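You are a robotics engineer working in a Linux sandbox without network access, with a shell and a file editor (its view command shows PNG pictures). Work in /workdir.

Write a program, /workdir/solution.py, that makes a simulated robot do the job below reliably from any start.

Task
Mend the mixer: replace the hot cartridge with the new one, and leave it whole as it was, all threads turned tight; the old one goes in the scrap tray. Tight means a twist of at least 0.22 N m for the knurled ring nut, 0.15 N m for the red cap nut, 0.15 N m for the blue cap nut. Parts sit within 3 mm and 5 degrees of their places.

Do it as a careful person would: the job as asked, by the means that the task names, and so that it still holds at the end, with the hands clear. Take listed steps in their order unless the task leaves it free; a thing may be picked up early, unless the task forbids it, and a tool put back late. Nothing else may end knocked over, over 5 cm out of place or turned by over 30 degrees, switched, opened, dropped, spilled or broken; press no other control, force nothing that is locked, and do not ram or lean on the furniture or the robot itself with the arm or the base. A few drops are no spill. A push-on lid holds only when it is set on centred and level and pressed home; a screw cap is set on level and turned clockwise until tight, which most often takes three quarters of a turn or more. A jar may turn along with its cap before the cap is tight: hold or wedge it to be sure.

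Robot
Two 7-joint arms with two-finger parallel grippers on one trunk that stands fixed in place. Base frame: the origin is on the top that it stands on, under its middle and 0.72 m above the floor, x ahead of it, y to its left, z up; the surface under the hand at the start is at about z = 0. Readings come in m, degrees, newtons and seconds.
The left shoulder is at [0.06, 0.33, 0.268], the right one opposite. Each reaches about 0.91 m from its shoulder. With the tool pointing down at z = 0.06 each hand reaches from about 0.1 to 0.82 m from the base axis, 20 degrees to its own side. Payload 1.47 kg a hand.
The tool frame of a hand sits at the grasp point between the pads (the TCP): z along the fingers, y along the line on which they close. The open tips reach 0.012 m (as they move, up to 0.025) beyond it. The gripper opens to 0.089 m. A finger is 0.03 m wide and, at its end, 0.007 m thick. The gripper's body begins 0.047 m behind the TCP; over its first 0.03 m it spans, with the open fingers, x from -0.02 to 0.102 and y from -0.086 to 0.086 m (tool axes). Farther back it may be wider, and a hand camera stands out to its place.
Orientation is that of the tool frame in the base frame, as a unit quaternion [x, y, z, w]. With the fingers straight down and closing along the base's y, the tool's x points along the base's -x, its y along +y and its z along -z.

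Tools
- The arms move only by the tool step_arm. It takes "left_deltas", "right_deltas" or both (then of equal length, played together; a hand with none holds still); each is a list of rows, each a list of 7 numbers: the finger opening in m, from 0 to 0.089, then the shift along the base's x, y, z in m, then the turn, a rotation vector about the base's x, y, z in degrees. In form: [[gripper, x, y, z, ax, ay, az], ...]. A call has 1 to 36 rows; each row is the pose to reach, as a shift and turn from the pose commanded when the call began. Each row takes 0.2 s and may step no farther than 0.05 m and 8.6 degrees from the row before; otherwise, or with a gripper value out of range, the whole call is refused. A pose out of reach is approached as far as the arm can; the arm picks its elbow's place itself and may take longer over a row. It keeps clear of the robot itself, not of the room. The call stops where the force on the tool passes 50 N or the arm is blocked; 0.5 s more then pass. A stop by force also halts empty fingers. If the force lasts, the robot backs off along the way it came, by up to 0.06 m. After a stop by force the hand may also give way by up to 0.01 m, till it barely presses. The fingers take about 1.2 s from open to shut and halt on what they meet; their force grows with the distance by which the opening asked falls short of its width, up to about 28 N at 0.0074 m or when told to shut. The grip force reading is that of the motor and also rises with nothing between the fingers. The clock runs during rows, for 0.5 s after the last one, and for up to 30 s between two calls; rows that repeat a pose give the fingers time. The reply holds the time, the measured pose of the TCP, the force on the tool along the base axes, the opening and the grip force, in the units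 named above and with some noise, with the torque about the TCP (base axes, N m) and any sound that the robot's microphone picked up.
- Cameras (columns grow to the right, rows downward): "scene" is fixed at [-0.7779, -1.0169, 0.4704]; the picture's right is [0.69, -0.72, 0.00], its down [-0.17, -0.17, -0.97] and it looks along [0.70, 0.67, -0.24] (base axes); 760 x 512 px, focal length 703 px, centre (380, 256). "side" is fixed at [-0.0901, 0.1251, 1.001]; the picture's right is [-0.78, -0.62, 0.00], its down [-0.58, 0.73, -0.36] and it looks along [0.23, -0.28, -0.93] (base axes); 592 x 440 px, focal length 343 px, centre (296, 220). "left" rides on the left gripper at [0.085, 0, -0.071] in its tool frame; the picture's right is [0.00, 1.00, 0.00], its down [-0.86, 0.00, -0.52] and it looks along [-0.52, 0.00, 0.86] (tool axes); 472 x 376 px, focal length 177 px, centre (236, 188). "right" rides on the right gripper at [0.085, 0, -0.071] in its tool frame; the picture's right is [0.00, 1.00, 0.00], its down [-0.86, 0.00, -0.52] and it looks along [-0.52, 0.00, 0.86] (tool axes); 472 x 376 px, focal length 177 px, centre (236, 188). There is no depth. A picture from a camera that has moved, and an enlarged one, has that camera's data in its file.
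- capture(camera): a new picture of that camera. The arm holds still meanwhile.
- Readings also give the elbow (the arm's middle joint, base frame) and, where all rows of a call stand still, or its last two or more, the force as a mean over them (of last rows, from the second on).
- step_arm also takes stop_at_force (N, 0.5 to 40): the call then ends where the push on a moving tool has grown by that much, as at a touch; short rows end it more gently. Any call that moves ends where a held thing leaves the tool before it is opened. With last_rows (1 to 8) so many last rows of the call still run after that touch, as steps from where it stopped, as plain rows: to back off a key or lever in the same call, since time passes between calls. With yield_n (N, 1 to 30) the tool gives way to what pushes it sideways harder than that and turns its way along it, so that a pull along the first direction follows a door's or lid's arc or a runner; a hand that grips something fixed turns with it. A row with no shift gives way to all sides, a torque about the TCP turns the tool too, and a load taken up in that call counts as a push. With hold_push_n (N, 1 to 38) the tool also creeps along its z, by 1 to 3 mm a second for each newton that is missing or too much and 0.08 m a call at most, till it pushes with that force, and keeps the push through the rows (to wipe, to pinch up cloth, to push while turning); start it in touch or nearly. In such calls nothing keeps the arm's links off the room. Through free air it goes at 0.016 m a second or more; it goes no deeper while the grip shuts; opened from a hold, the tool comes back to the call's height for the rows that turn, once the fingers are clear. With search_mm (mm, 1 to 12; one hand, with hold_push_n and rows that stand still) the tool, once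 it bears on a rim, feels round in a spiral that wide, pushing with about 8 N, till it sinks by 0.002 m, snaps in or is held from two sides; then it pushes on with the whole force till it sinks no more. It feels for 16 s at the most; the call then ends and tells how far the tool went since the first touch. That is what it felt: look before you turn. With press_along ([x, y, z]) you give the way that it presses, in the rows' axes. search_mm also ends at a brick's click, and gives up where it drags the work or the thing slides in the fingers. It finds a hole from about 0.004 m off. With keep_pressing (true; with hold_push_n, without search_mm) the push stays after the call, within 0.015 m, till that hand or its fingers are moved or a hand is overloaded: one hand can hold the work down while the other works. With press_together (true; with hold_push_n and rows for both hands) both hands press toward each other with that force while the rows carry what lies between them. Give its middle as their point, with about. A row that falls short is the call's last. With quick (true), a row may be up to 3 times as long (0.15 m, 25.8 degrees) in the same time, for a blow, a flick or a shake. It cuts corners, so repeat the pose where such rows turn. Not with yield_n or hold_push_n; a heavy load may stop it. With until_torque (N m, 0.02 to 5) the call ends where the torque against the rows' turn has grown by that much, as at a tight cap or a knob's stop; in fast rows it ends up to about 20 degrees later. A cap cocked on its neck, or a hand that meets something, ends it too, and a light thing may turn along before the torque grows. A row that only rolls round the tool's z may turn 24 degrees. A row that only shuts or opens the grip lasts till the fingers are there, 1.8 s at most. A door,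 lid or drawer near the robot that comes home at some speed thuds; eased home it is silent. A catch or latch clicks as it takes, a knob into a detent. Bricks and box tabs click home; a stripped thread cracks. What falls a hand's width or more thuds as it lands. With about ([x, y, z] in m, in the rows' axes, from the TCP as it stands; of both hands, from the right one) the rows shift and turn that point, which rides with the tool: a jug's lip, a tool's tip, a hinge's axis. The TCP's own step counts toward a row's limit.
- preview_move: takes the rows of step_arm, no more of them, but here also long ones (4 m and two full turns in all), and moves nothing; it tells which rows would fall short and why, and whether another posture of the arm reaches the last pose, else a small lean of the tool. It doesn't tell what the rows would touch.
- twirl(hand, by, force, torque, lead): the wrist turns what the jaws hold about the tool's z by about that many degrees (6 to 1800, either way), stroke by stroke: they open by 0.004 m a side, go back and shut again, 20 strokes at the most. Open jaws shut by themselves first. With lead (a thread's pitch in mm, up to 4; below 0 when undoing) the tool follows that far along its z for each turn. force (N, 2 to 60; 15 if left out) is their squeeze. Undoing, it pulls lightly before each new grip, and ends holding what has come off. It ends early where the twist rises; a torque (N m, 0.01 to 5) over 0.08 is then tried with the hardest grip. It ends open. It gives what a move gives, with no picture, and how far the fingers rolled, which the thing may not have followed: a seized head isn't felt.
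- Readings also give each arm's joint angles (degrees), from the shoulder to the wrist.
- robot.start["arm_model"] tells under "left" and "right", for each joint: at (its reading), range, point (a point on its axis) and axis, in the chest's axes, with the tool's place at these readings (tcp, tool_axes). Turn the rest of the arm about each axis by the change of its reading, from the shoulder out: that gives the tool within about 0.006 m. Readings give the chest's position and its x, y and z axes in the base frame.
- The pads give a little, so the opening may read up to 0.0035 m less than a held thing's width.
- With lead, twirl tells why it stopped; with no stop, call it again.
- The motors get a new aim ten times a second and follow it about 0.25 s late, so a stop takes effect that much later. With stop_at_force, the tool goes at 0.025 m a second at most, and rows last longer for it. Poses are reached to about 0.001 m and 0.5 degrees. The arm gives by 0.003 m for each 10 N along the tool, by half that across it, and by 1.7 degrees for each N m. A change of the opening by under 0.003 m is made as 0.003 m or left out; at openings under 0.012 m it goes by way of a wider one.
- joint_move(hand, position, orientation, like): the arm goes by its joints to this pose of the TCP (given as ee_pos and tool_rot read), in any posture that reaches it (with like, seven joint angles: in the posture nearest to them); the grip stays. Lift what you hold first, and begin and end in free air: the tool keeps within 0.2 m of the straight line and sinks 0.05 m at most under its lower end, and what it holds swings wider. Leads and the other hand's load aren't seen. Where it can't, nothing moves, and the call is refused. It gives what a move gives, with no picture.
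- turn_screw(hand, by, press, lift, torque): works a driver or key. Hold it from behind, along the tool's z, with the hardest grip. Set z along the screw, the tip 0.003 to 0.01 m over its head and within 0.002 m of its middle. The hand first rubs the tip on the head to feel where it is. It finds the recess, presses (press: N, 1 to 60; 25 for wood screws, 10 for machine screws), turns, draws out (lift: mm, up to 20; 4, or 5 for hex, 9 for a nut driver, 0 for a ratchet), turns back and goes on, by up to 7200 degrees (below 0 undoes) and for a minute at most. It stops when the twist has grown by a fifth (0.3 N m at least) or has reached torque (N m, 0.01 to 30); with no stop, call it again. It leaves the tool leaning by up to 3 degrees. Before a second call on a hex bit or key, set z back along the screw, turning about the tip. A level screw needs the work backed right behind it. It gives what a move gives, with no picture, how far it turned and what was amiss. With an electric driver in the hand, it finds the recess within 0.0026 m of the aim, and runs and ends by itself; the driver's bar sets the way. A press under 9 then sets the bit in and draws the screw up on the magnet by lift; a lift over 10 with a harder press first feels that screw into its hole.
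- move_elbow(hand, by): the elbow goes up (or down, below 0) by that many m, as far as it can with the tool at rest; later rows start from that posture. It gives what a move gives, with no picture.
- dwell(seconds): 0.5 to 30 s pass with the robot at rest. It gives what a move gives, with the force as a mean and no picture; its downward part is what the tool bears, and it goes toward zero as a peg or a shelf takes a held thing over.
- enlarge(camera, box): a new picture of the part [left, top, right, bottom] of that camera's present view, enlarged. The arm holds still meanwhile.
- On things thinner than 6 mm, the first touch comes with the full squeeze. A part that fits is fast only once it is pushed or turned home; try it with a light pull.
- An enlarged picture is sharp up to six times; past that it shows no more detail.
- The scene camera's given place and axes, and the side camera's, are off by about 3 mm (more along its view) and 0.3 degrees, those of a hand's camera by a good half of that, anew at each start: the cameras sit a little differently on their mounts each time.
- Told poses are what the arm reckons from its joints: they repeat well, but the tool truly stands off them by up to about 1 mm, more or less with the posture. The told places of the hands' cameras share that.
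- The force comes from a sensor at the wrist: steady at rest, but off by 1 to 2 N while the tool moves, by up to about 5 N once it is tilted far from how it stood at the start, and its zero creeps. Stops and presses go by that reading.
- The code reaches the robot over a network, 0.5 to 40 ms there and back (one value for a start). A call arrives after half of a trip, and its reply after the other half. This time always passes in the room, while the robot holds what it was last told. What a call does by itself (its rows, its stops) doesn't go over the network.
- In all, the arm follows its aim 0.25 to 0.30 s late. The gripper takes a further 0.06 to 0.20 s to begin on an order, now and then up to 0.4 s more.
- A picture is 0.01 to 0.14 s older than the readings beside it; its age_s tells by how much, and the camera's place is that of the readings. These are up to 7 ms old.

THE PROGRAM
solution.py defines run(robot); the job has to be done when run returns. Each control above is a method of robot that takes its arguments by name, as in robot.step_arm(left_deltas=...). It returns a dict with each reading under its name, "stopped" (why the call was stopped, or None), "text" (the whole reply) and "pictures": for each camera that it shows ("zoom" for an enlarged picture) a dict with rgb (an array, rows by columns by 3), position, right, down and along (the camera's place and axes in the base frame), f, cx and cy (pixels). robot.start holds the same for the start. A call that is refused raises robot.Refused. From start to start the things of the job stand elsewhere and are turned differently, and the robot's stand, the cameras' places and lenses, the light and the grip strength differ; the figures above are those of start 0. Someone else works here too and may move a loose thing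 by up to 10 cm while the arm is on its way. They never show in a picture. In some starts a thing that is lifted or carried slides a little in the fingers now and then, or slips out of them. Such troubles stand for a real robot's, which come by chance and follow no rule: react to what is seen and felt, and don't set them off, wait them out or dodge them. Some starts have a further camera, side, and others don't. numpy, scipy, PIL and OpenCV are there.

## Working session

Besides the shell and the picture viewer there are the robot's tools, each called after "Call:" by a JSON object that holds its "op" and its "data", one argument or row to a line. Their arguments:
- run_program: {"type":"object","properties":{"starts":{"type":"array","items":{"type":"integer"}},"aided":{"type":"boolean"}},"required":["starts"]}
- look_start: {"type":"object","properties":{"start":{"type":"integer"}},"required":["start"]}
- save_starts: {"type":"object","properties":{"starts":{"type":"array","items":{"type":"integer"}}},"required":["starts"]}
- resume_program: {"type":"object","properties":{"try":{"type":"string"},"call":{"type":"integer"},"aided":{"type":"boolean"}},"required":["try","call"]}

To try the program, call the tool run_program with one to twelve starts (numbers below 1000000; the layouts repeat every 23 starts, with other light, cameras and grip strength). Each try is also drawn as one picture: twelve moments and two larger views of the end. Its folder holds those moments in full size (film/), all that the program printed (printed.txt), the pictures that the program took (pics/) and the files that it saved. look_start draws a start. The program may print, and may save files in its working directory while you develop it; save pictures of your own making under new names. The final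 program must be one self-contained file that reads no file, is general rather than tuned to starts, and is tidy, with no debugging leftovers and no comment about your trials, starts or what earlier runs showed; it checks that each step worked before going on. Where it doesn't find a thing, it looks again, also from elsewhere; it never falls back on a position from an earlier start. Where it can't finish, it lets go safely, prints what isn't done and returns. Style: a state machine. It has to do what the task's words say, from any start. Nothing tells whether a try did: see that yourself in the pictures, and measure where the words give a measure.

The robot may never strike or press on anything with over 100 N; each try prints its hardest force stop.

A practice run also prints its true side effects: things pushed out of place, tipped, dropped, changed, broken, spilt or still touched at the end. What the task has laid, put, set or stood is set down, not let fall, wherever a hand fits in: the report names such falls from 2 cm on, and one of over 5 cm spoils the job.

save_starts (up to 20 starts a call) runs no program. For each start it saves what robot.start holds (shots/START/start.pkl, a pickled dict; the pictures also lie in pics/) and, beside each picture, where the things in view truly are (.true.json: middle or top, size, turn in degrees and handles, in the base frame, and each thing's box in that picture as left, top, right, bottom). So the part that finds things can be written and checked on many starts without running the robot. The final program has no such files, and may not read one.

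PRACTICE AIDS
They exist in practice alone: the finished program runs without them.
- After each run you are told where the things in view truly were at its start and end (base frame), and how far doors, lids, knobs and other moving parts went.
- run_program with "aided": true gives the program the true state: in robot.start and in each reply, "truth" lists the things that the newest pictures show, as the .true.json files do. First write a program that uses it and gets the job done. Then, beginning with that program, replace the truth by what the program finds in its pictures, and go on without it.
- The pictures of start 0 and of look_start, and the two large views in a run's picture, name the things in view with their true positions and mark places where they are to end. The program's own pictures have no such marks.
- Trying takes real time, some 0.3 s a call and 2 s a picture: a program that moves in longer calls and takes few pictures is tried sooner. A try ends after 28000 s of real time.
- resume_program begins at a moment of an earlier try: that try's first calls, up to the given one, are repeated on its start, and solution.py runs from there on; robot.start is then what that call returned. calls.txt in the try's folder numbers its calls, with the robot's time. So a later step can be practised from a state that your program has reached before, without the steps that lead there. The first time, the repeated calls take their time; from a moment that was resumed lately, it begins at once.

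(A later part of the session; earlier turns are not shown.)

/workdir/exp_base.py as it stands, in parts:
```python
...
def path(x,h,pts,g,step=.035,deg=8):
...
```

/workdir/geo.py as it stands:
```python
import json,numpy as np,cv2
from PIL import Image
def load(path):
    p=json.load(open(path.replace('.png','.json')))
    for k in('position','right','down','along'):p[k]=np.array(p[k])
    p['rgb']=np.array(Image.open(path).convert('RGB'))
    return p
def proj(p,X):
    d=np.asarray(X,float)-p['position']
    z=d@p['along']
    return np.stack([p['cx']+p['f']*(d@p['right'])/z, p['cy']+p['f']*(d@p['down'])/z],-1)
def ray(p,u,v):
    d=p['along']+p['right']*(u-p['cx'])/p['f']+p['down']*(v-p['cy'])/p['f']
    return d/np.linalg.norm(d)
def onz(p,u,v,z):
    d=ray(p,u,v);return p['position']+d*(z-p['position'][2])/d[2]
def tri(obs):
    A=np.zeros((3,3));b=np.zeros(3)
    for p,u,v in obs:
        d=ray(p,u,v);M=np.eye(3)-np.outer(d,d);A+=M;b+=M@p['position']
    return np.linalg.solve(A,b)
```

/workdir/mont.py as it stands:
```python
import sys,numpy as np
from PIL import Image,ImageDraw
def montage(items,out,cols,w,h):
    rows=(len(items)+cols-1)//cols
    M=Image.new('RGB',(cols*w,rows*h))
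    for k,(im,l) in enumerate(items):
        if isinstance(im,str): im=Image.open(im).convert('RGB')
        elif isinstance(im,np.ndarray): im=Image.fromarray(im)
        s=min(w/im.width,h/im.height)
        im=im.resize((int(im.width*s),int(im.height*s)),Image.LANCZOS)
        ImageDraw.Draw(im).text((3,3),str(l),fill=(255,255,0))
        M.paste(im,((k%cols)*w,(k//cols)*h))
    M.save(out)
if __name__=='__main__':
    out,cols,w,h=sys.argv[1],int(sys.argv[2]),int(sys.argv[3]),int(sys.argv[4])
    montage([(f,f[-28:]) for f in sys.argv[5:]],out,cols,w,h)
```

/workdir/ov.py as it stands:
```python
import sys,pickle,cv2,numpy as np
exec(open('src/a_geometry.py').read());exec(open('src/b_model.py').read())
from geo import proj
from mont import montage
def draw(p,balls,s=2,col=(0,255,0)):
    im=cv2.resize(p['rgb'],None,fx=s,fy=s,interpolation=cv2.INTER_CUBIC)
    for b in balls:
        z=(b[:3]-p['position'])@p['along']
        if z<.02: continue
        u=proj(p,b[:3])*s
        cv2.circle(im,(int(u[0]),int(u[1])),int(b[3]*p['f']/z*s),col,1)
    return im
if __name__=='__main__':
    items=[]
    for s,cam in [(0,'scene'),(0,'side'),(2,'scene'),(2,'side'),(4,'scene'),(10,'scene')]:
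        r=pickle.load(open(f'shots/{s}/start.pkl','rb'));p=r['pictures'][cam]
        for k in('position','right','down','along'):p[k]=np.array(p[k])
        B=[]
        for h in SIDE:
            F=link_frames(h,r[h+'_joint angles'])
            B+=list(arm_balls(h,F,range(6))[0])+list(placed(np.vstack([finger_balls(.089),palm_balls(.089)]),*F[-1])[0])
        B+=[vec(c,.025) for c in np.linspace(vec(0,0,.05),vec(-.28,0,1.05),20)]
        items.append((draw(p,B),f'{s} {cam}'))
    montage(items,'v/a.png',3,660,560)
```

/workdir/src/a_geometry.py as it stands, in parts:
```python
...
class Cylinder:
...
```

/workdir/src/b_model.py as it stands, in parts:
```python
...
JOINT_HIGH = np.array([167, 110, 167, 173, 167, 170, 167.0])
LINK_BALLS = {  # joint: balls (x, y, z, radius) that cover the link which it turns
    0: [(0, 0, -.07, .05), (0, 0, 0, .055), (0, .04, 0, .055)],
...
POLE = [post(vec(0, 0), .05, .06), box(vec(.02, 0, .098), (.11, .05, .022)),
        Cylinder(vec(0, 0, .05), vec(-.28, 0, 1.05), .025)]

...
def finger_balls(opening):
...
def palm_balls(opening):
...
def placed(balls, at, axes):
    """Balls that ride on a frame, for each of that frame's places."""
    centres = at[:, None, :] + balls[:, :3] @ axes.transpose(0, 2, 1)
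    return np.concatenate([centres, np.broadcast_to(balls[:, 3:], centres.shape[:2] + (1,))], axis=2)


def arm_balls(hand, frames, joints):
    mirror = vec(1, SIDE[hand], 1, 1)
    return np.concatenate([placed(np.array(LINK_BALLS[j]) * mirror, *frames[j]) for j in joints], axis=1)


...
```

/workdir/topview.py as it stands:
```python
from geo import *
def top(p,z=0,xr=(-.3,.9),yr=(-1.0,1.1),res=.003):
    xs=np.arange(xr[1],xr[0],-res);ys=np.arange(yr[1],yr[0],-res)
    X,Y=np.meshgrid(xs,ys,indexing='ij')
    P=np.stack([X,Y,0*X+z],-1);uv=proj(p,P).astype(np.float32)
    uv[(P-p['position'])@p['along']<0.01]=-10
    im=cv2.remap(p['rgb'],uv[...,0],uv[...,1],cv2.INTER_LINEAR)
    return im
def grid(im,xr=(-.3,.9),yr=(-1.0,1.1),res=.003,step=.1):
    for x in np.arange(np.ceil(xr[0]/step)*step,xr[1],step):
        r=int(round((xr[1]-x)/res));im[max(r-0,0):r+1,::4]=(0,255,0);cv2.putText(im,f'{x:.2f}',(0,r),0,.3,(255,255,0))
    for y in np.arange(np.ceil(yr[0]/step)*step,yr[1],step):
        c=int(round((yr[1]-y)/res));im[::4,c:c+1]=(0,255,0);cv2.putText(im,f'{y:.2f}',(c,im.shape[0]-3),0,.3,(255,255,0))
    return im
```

View /workdir/v/a.png

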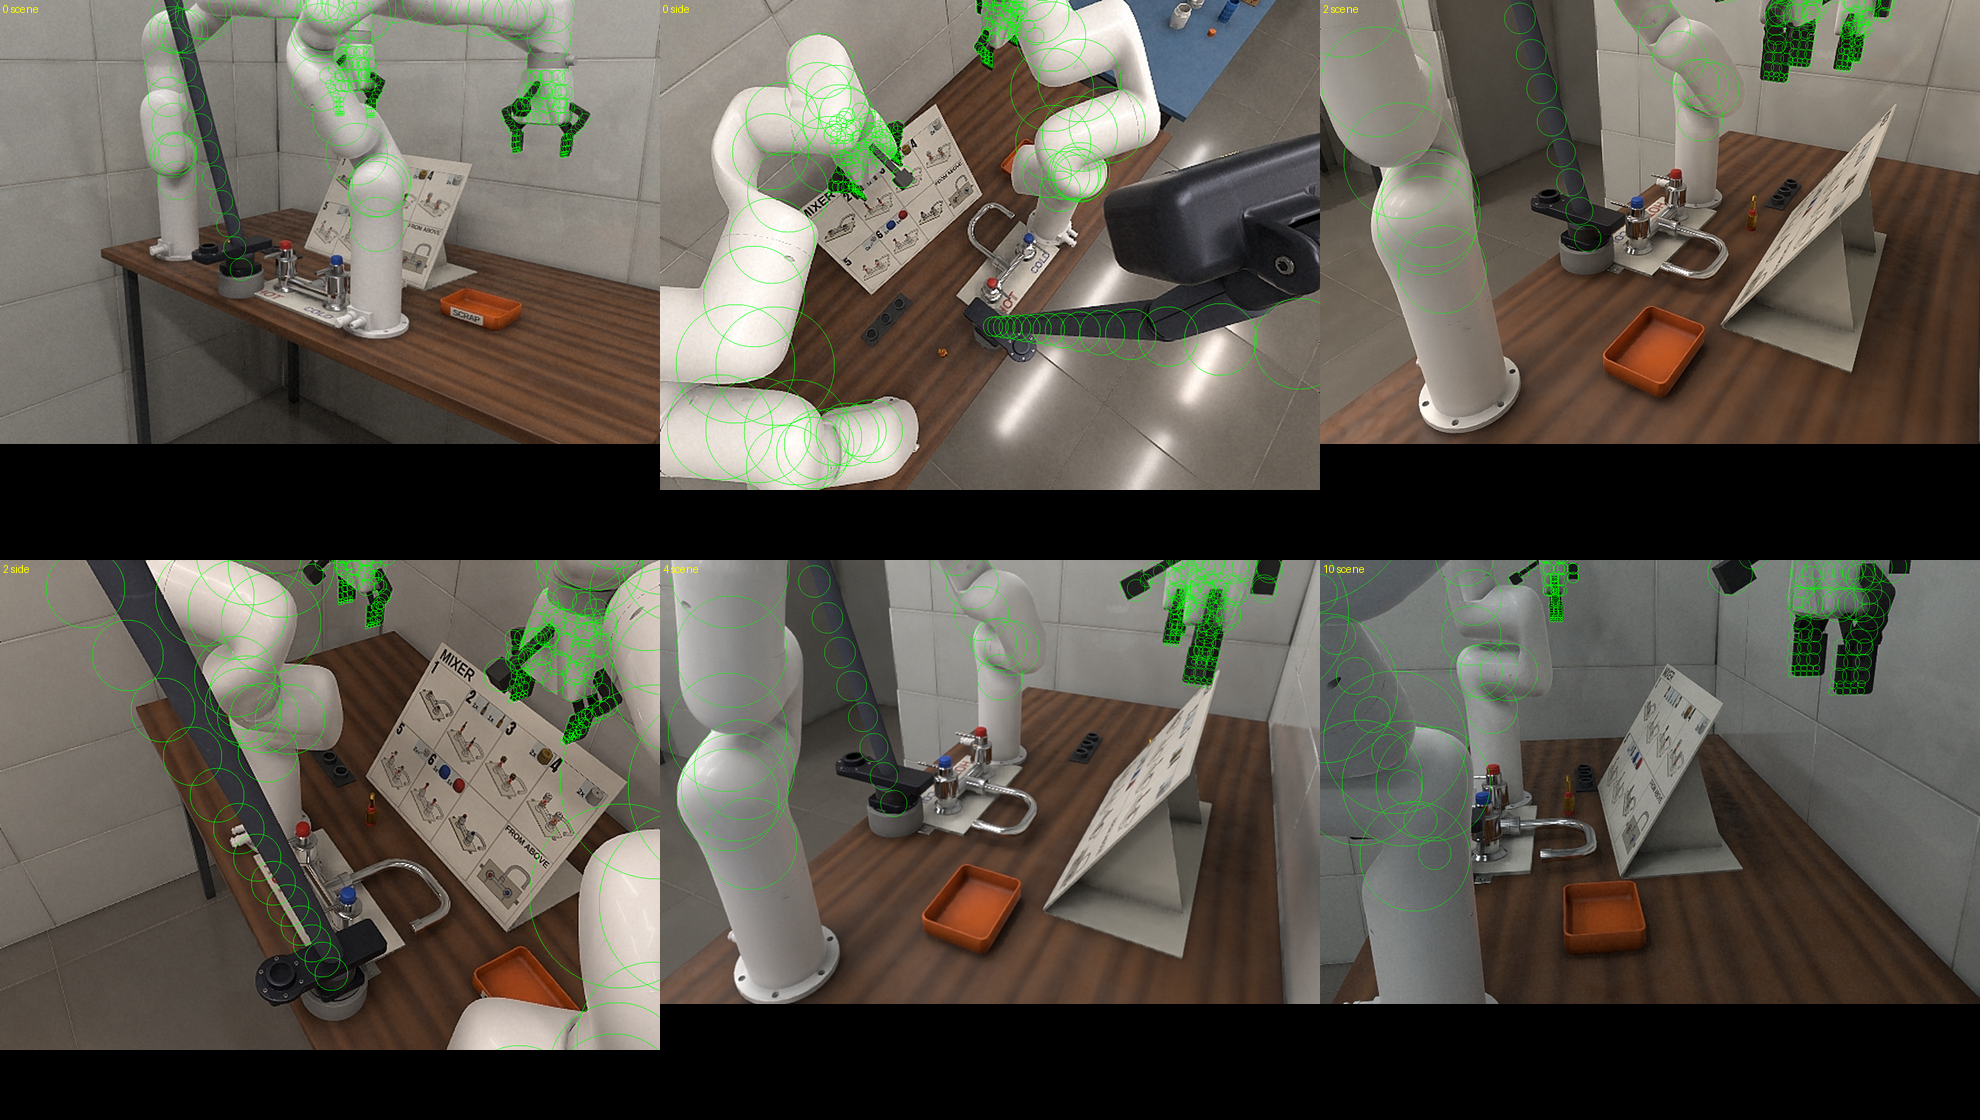

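```bash
cd /workdir && python3 - <<'E'
import re
s=open('src/b_model.py').read()
a=s.index('LINK_BALLS = {');b=s.index('POLE = ')
s=s[:a]+'''LINK_BALLS = {  # joint: balls (x, y, z, radius) that cover the link which it turns, on the right arm
    0: [(0, 0, -.06, .05), (0, 0, 0, .052)],
    1: [(0, .07, 0, .05), (0, .07, .07, .05), (0, .03, .13, .05), (0, 0, .18, .048)],
    2: [(0, 0, -.06, .048), (.0525, 0, 0, .05)],
    3: [(0, -.065, 0, .046), (-.04, -.065, .04, .046), (-.0775, -.03, .09, .046), (-.0775, 0, .14, .044),
        (-.0775, 0, .2, .042)],
    4: [(0, .02, -.09, .042), (0, .055, -.05, .04), (0, .055, 0, .04), (0, 0, 0, .042)],
    5: [(-.038, 0, 0, .042), (-.076, 0, -.02, .042), (-.076, 0, .03, .042), (-.076, 0, .075, .04)],
}
'''+s[b:]
open('src/b_model.py','w').write(s)
s=open('ov.py').read()
s=s.replace("B+=list(arm_balls(h,F,range(6))[0])+list(placed(np.vstack([finger_balls(.089),palm_balls(.089)]),*F[-1])[0])","B+=list(arm_balls(h,F,range(6))[0])").replace("[(0,'scene'),(0,'side'),(2,'scene'),(2,'side'),(4,'scene'),(10,'scene')]","[(0,'side'),(2,'side'),(4,'side'),(6,'side'),(8,'side'),(12,'side')]").replace(",col,1)",",col,2)")
open('ov.py','w').write(s)
E
python3 ov.py
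```

```text
(no output)
```

View /workdir/v/a.png

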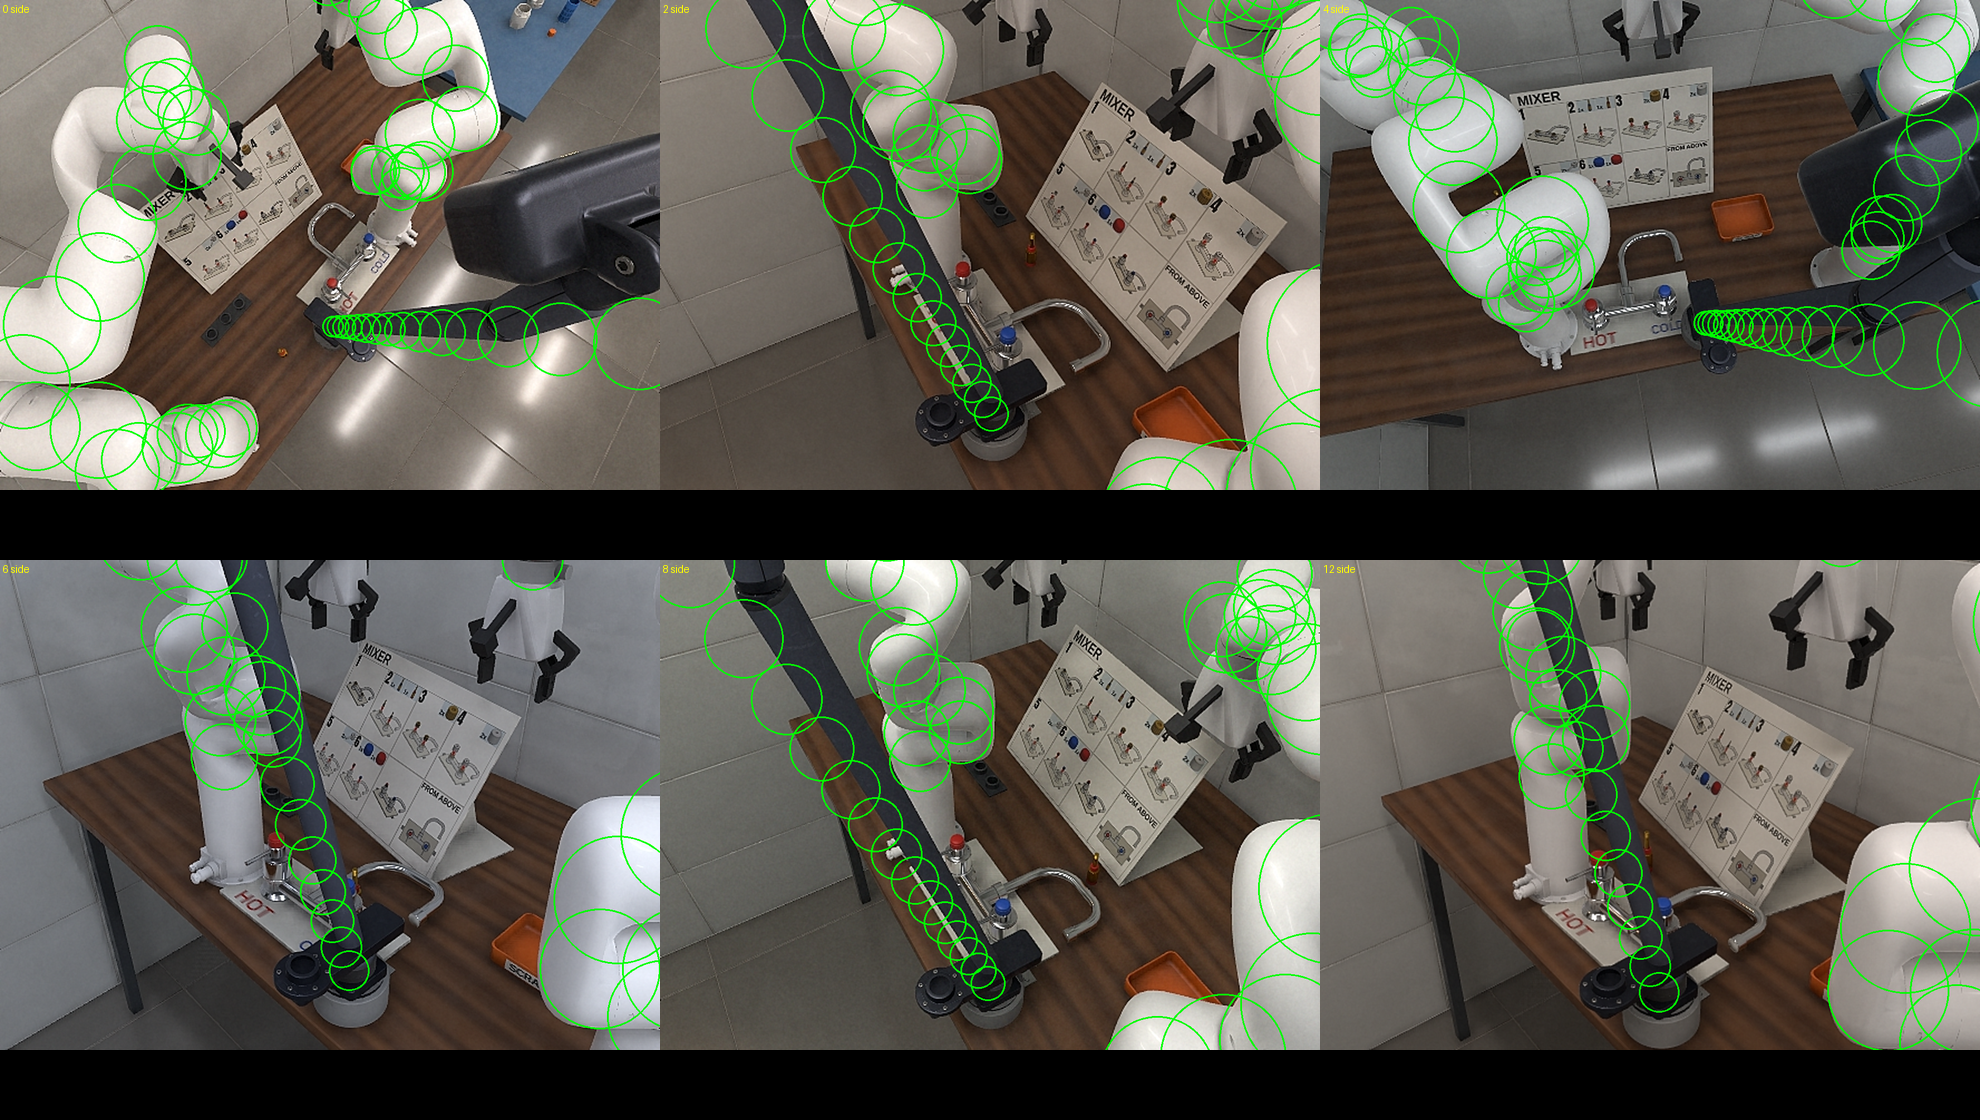

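```bash
cd /workdir && python3 - <<'E'
s=open('src/b_model.py').read()
s=s.replace("3: [(0, -.065, 0, .046), (-.04, -.065, .04, .046), (-.0775, -.03, .09, .046), (-.0775, 0, .14, .044),\n        (-.0775, 0, .2, .042)],","3: [(0, .07, 0, .046), (-.05, .07, .03, .046), (-.0775, .035, .07, .046), (-.0775, 0, .12, .044),\n        (-.0775, 0, .18, .042)],")
s=s.replace("4: [(0, .02, -.09, .042), (0, .055, -.05, .04), (0, .055, 0, .04), (0, 0, 0, .042)],","4: [(0, -.025, -.11, .042), (0, -.065, -.06, .038), (0, -.065, 0, .04), (0, 0, 0, .042)],")
open('src/b_model.py','w').write(s)
from geo import *
a=load('shots/0/pics/000_side.png');b=load('shots/4/pics/000_side.png');print(a['position'],b['position'],a['rgb'].shape,b['rgb'].shape)
for z in (.6,.7,.8): print(z,onz(a,445/1.115,215/1.115,z),onz(a,458/1.115,270/1.115,z),onz(b,480/1.115,165/1.115,z),onz(b,500/1.115,255/1.115,z))
E
python3 ov.py
```

```text
[-0.0901  0.1251  1.001 ] [-0.2159  0.1616  1.0015] (440, 592, 3) (440, 592, 3)
0.6 [-0.07356394 -0.10918068  0.6       ] [-0.12069999 -0.06139901  0.6       ] [ 0.01691255 -0.04113608  0.6       ] [-0.08220124 -0.02729741  0.6       ]
0.7 [-0.07768765 -0.05075657  0.7       ] [-0.11306907 -0.01489053  0.7       ] [-0.04107314  0.00935859  0.7       ] [-0.11550106  0.01975051  0.7       ]
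0.8 [-0.08181135  0.00766754  0.8       ] [-0.10543815  0.03161795  0.8       ] [-0.09905883  0.05985325  0.8       ] [-0.14880087  0.06679843  0.8       ]
```

View /workdir/v/a.png

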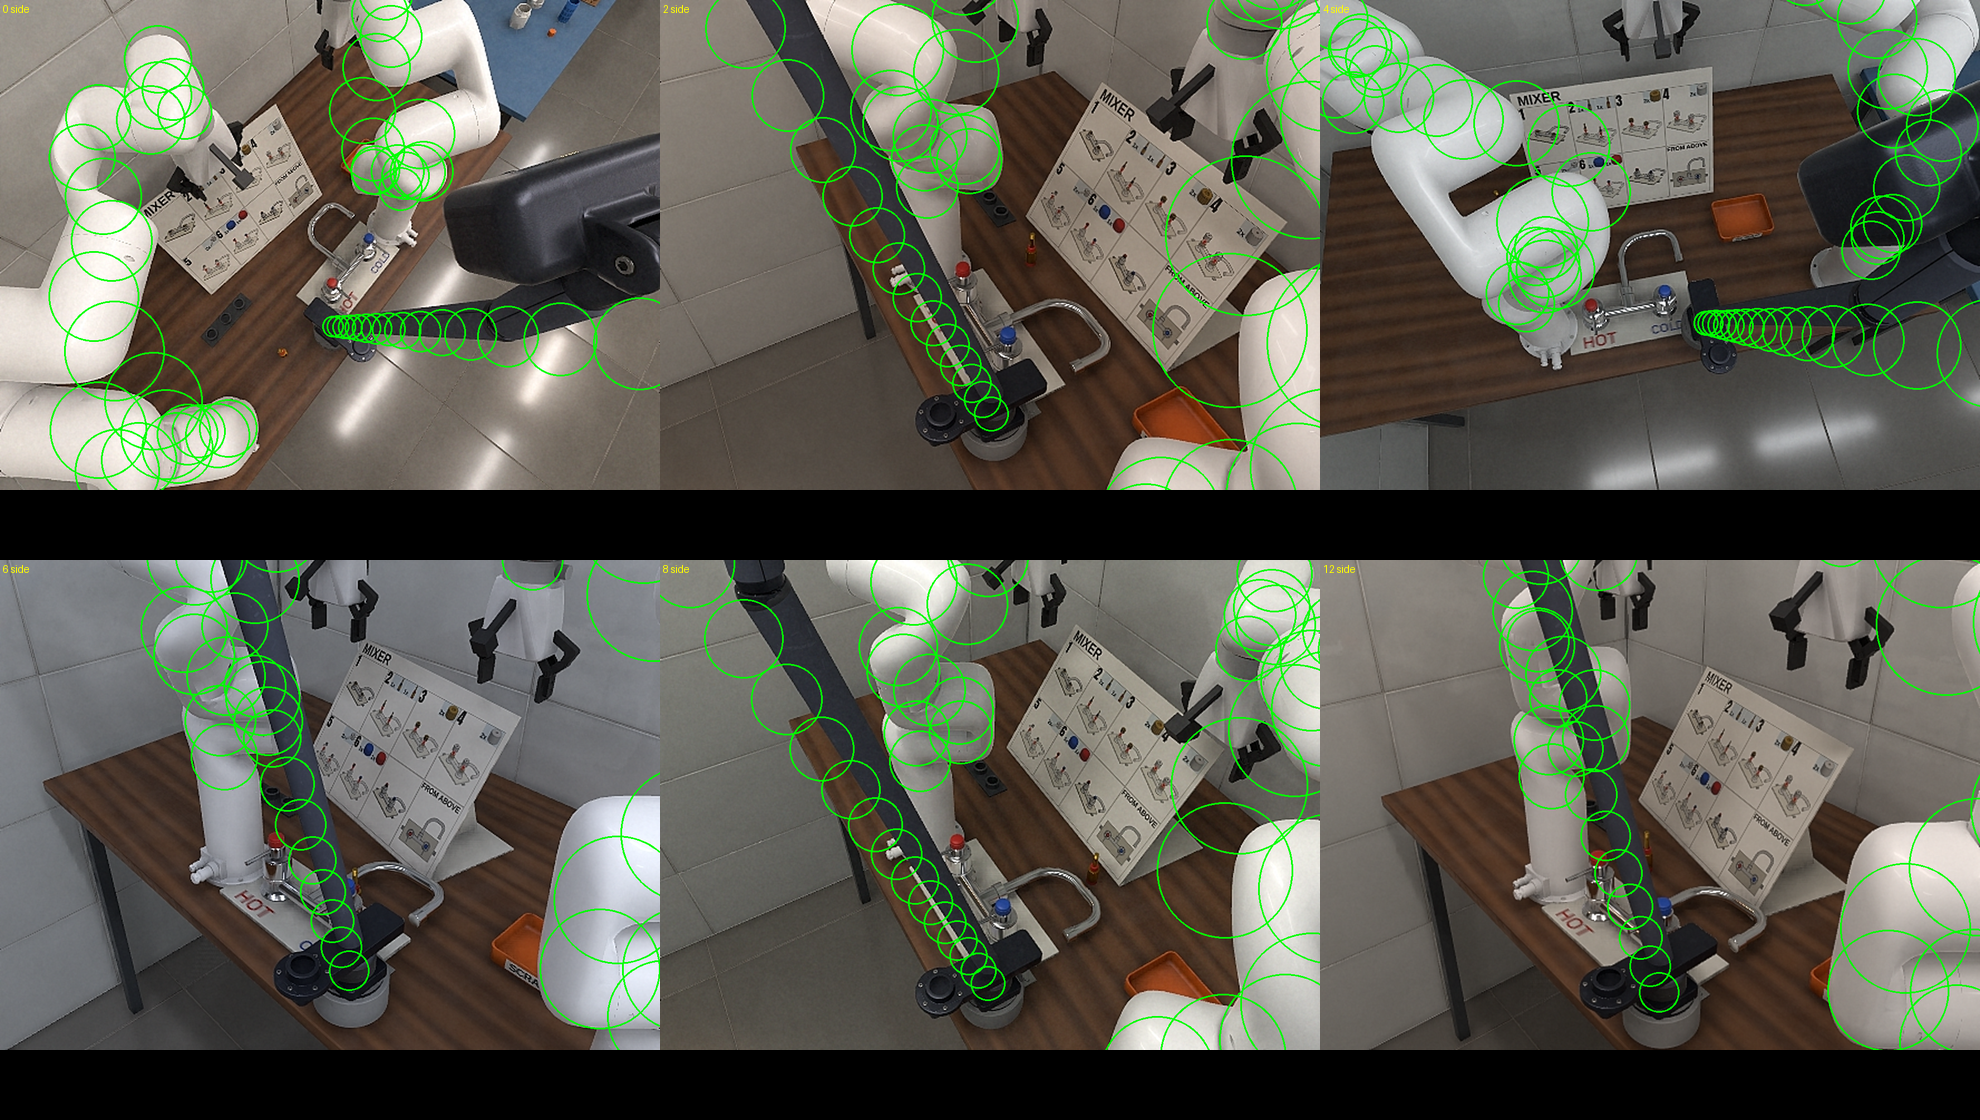

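```bash
cd /workdir && python3 - <<'E'
s=open('src/b_model.py').read()
a=s.index('    2: [(0, 0, -.06');b=s.index('    4: [(0, -.025')
s=s[:a]+'''    2: [(0, -.015, -.06, .048), (0, -.05, -.02, .048), (.0525, -.065, 0, .048)],
    3: [(0, 0, 0, .048), (-.06, 0, .015, .048), (-.0775, 0, .07, .046), (-.0775, 0, .13, .044),
        (-.0775, 0, .19, .042)],
'''+s[b:]
s=s.replace("Cylinder(vec(0, 0, .05), vec(-.28, 0, 1.05), .025)]","Cylinder(vec(0, 0, .05), vec(-.2, 0, .77), .027), box(vec(-.17, 0, .82), (.2, .16, .2))]")
open('src/b_model.py','w').write(s)
E
python3 - <<'E'
import sys;sys.path.insert(0,'/workdir')
import os;os.chdir('/workdir')
from topview import *
from mont import montage
import glob
items=[]
for f,z,xr,yr in [('shots/0/pics/000_side.png',.03,(-.08,.3),(-.33,.08)),('shots/4/pics/000_side.png',.03,(-.08,.3),(-.03,.38)),('shots/4/pics/000_side.png',.108,(-.08,.3),(-.13,.28)),('shots/0/pics/000_side.png',.108,(-.08,.3),(-.23,.18))]:
    p=load(f);im=grid(top(p,z,xr,yr,.0006),xr,yr,.0006,.05);items.append((im,f+str(z)))
montage(items,'v/a.png',2,690,640)
E
ls runs/00[5-9]*/pics runs/01[01]*/pics | head -90 | tr '\n' ' '
```

```text
runs/005_start2/pics: 000_left.json 000_left.png 000_right.json 000_right.png 000_scene.json 000_scene.png 000_side.json 000_side.png 009_scene.json 009_scene.png 010_side.json 010_side.png 011_right.json 011_right.png  runs/006_start2/pics: 000_left.json 000_left.png 000_right.json 000_right.png 000_scene.json 000_scene.png 000_side.json 000_side.png  runs/007_start2/pics: 000_left.json 000_left.png 000_right.json 000_right.png 000_scene.json 000_scene.png 000_side.json 000_side.png  runs/008_start0/pics: 000_left.json 000_left.png 000_right.json 000_right.png 000_scene.json 000_scene.png 000_side.json 000_side.png  runs/008_start2/pics: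 000_left.json 000_left.png 000_right.json 000_right.png 000_scene.json 000_scene.png 000_side.json 000_side.png  runs/009_start7/pics: 000_left.json 000_left.png 000_right.json 000_right.png 000_scene.json 000_scene.png 000_side.json 000_side.png 011_zoom.json 011_zoom.png 012_right.json 012_right.png 014_zoom.json 014_zoom.png 015_right.json 015_right.png 017_zoom.json 017_zoom.png  runs/010_start7/pics: 000_left.json 000_left.png 000_right.json 000_right.png 000_scene.json 000_scene.png 000_side.json 000_side.png 012_right.json 012_right.png 013_zoom.json 013_zoom.png 016_right.json 
```

View /workdir/v/a.png

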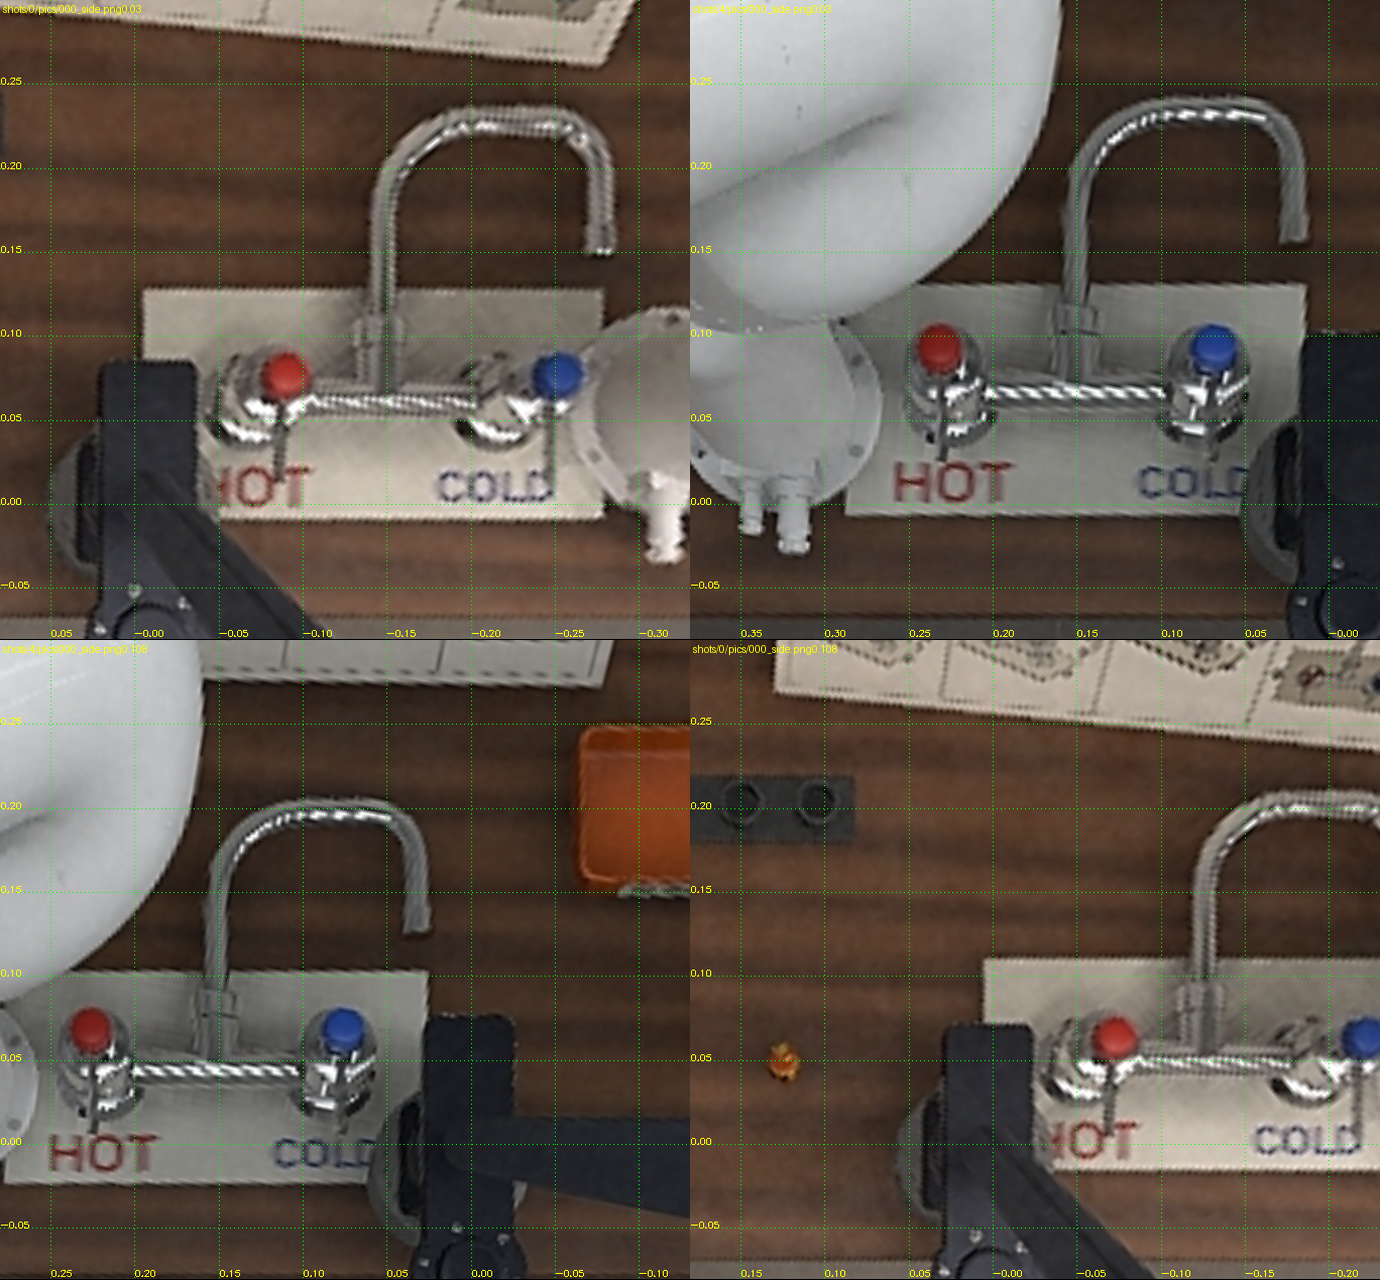

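```bash
cd /workdir && ls src && sed -n 1,30p src/b_model.py
```

```text
a_geometry.py
b_model.py
# ---------------------------------------------------------------------------- the robot's body

SIDE = {"left": -1, "right": 1}
LINK_OFFSETS = np.array([[0, 0, 0], [0, 0, 0], [0, 0, .293], [.0525, 0, 0], [-.0775, 0, .3425],
                         [0, 0, 0], [-.076, 0, .097]])
FLANGE_TO_TCP = 0.15
JOINT_LOW = np.array([-167, -108, -167, 8, -167, -87, -167.0])
JOINT_HIGH = np.array([167, 110, 167, 173, 167, 170, 167.0])
LINK_BALLS = {  # joint: balls (x, y, z, radius) that cover the link which it turns, on the right arm
    0: [(0, 0, -.06, .05), (0, 0, 0, .052)],
    1: [(0, .07, 0, .05), (0, .07, .07, .05), (0, .03, .13, .05), (0, 0, .18, .048)],
    2: [(0, -.015, -.06, .048), (0, -.05, -.02, .048), (.0525, -.065, 0, .048)],
    3: [(0, 0, 0, .048), (-.06, 0, .015, .048), (-.0775, 0, .07, .046), (-.0775, 0, .13, .044),
        (-.0775, 0, .19, .042)],
    4: [(0, -.025, -.11, .042), (0, -.065, -.06, .038), (0, -.065, 0, .04), (0, 0, 0, .042)],
    5: [(-.038, 0, 0, .042), (-.076, 0, -.02, .042), (-.076, 0, .03, .042), (-.076, 0, .075, .04)],
}
POLE = [post(vec(0, 0), .05, .06), box(vec(.02, 0, .098), (.11, .05, .022)),
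        Cylinder(vec(0, 0, .05), vec(-.2, 0, .77), .027), box(vec(-.17, 0, .82), (.2, .16, .2))]


def shoulder(hand):
    return vec(.06, -.33 * SIDE[hand], .268)


def column(hand):
    return [post(shoulder(hand), .046, .2), post(shoulder(hand), .064, .012)]


def link_frames(hand, postures):
```

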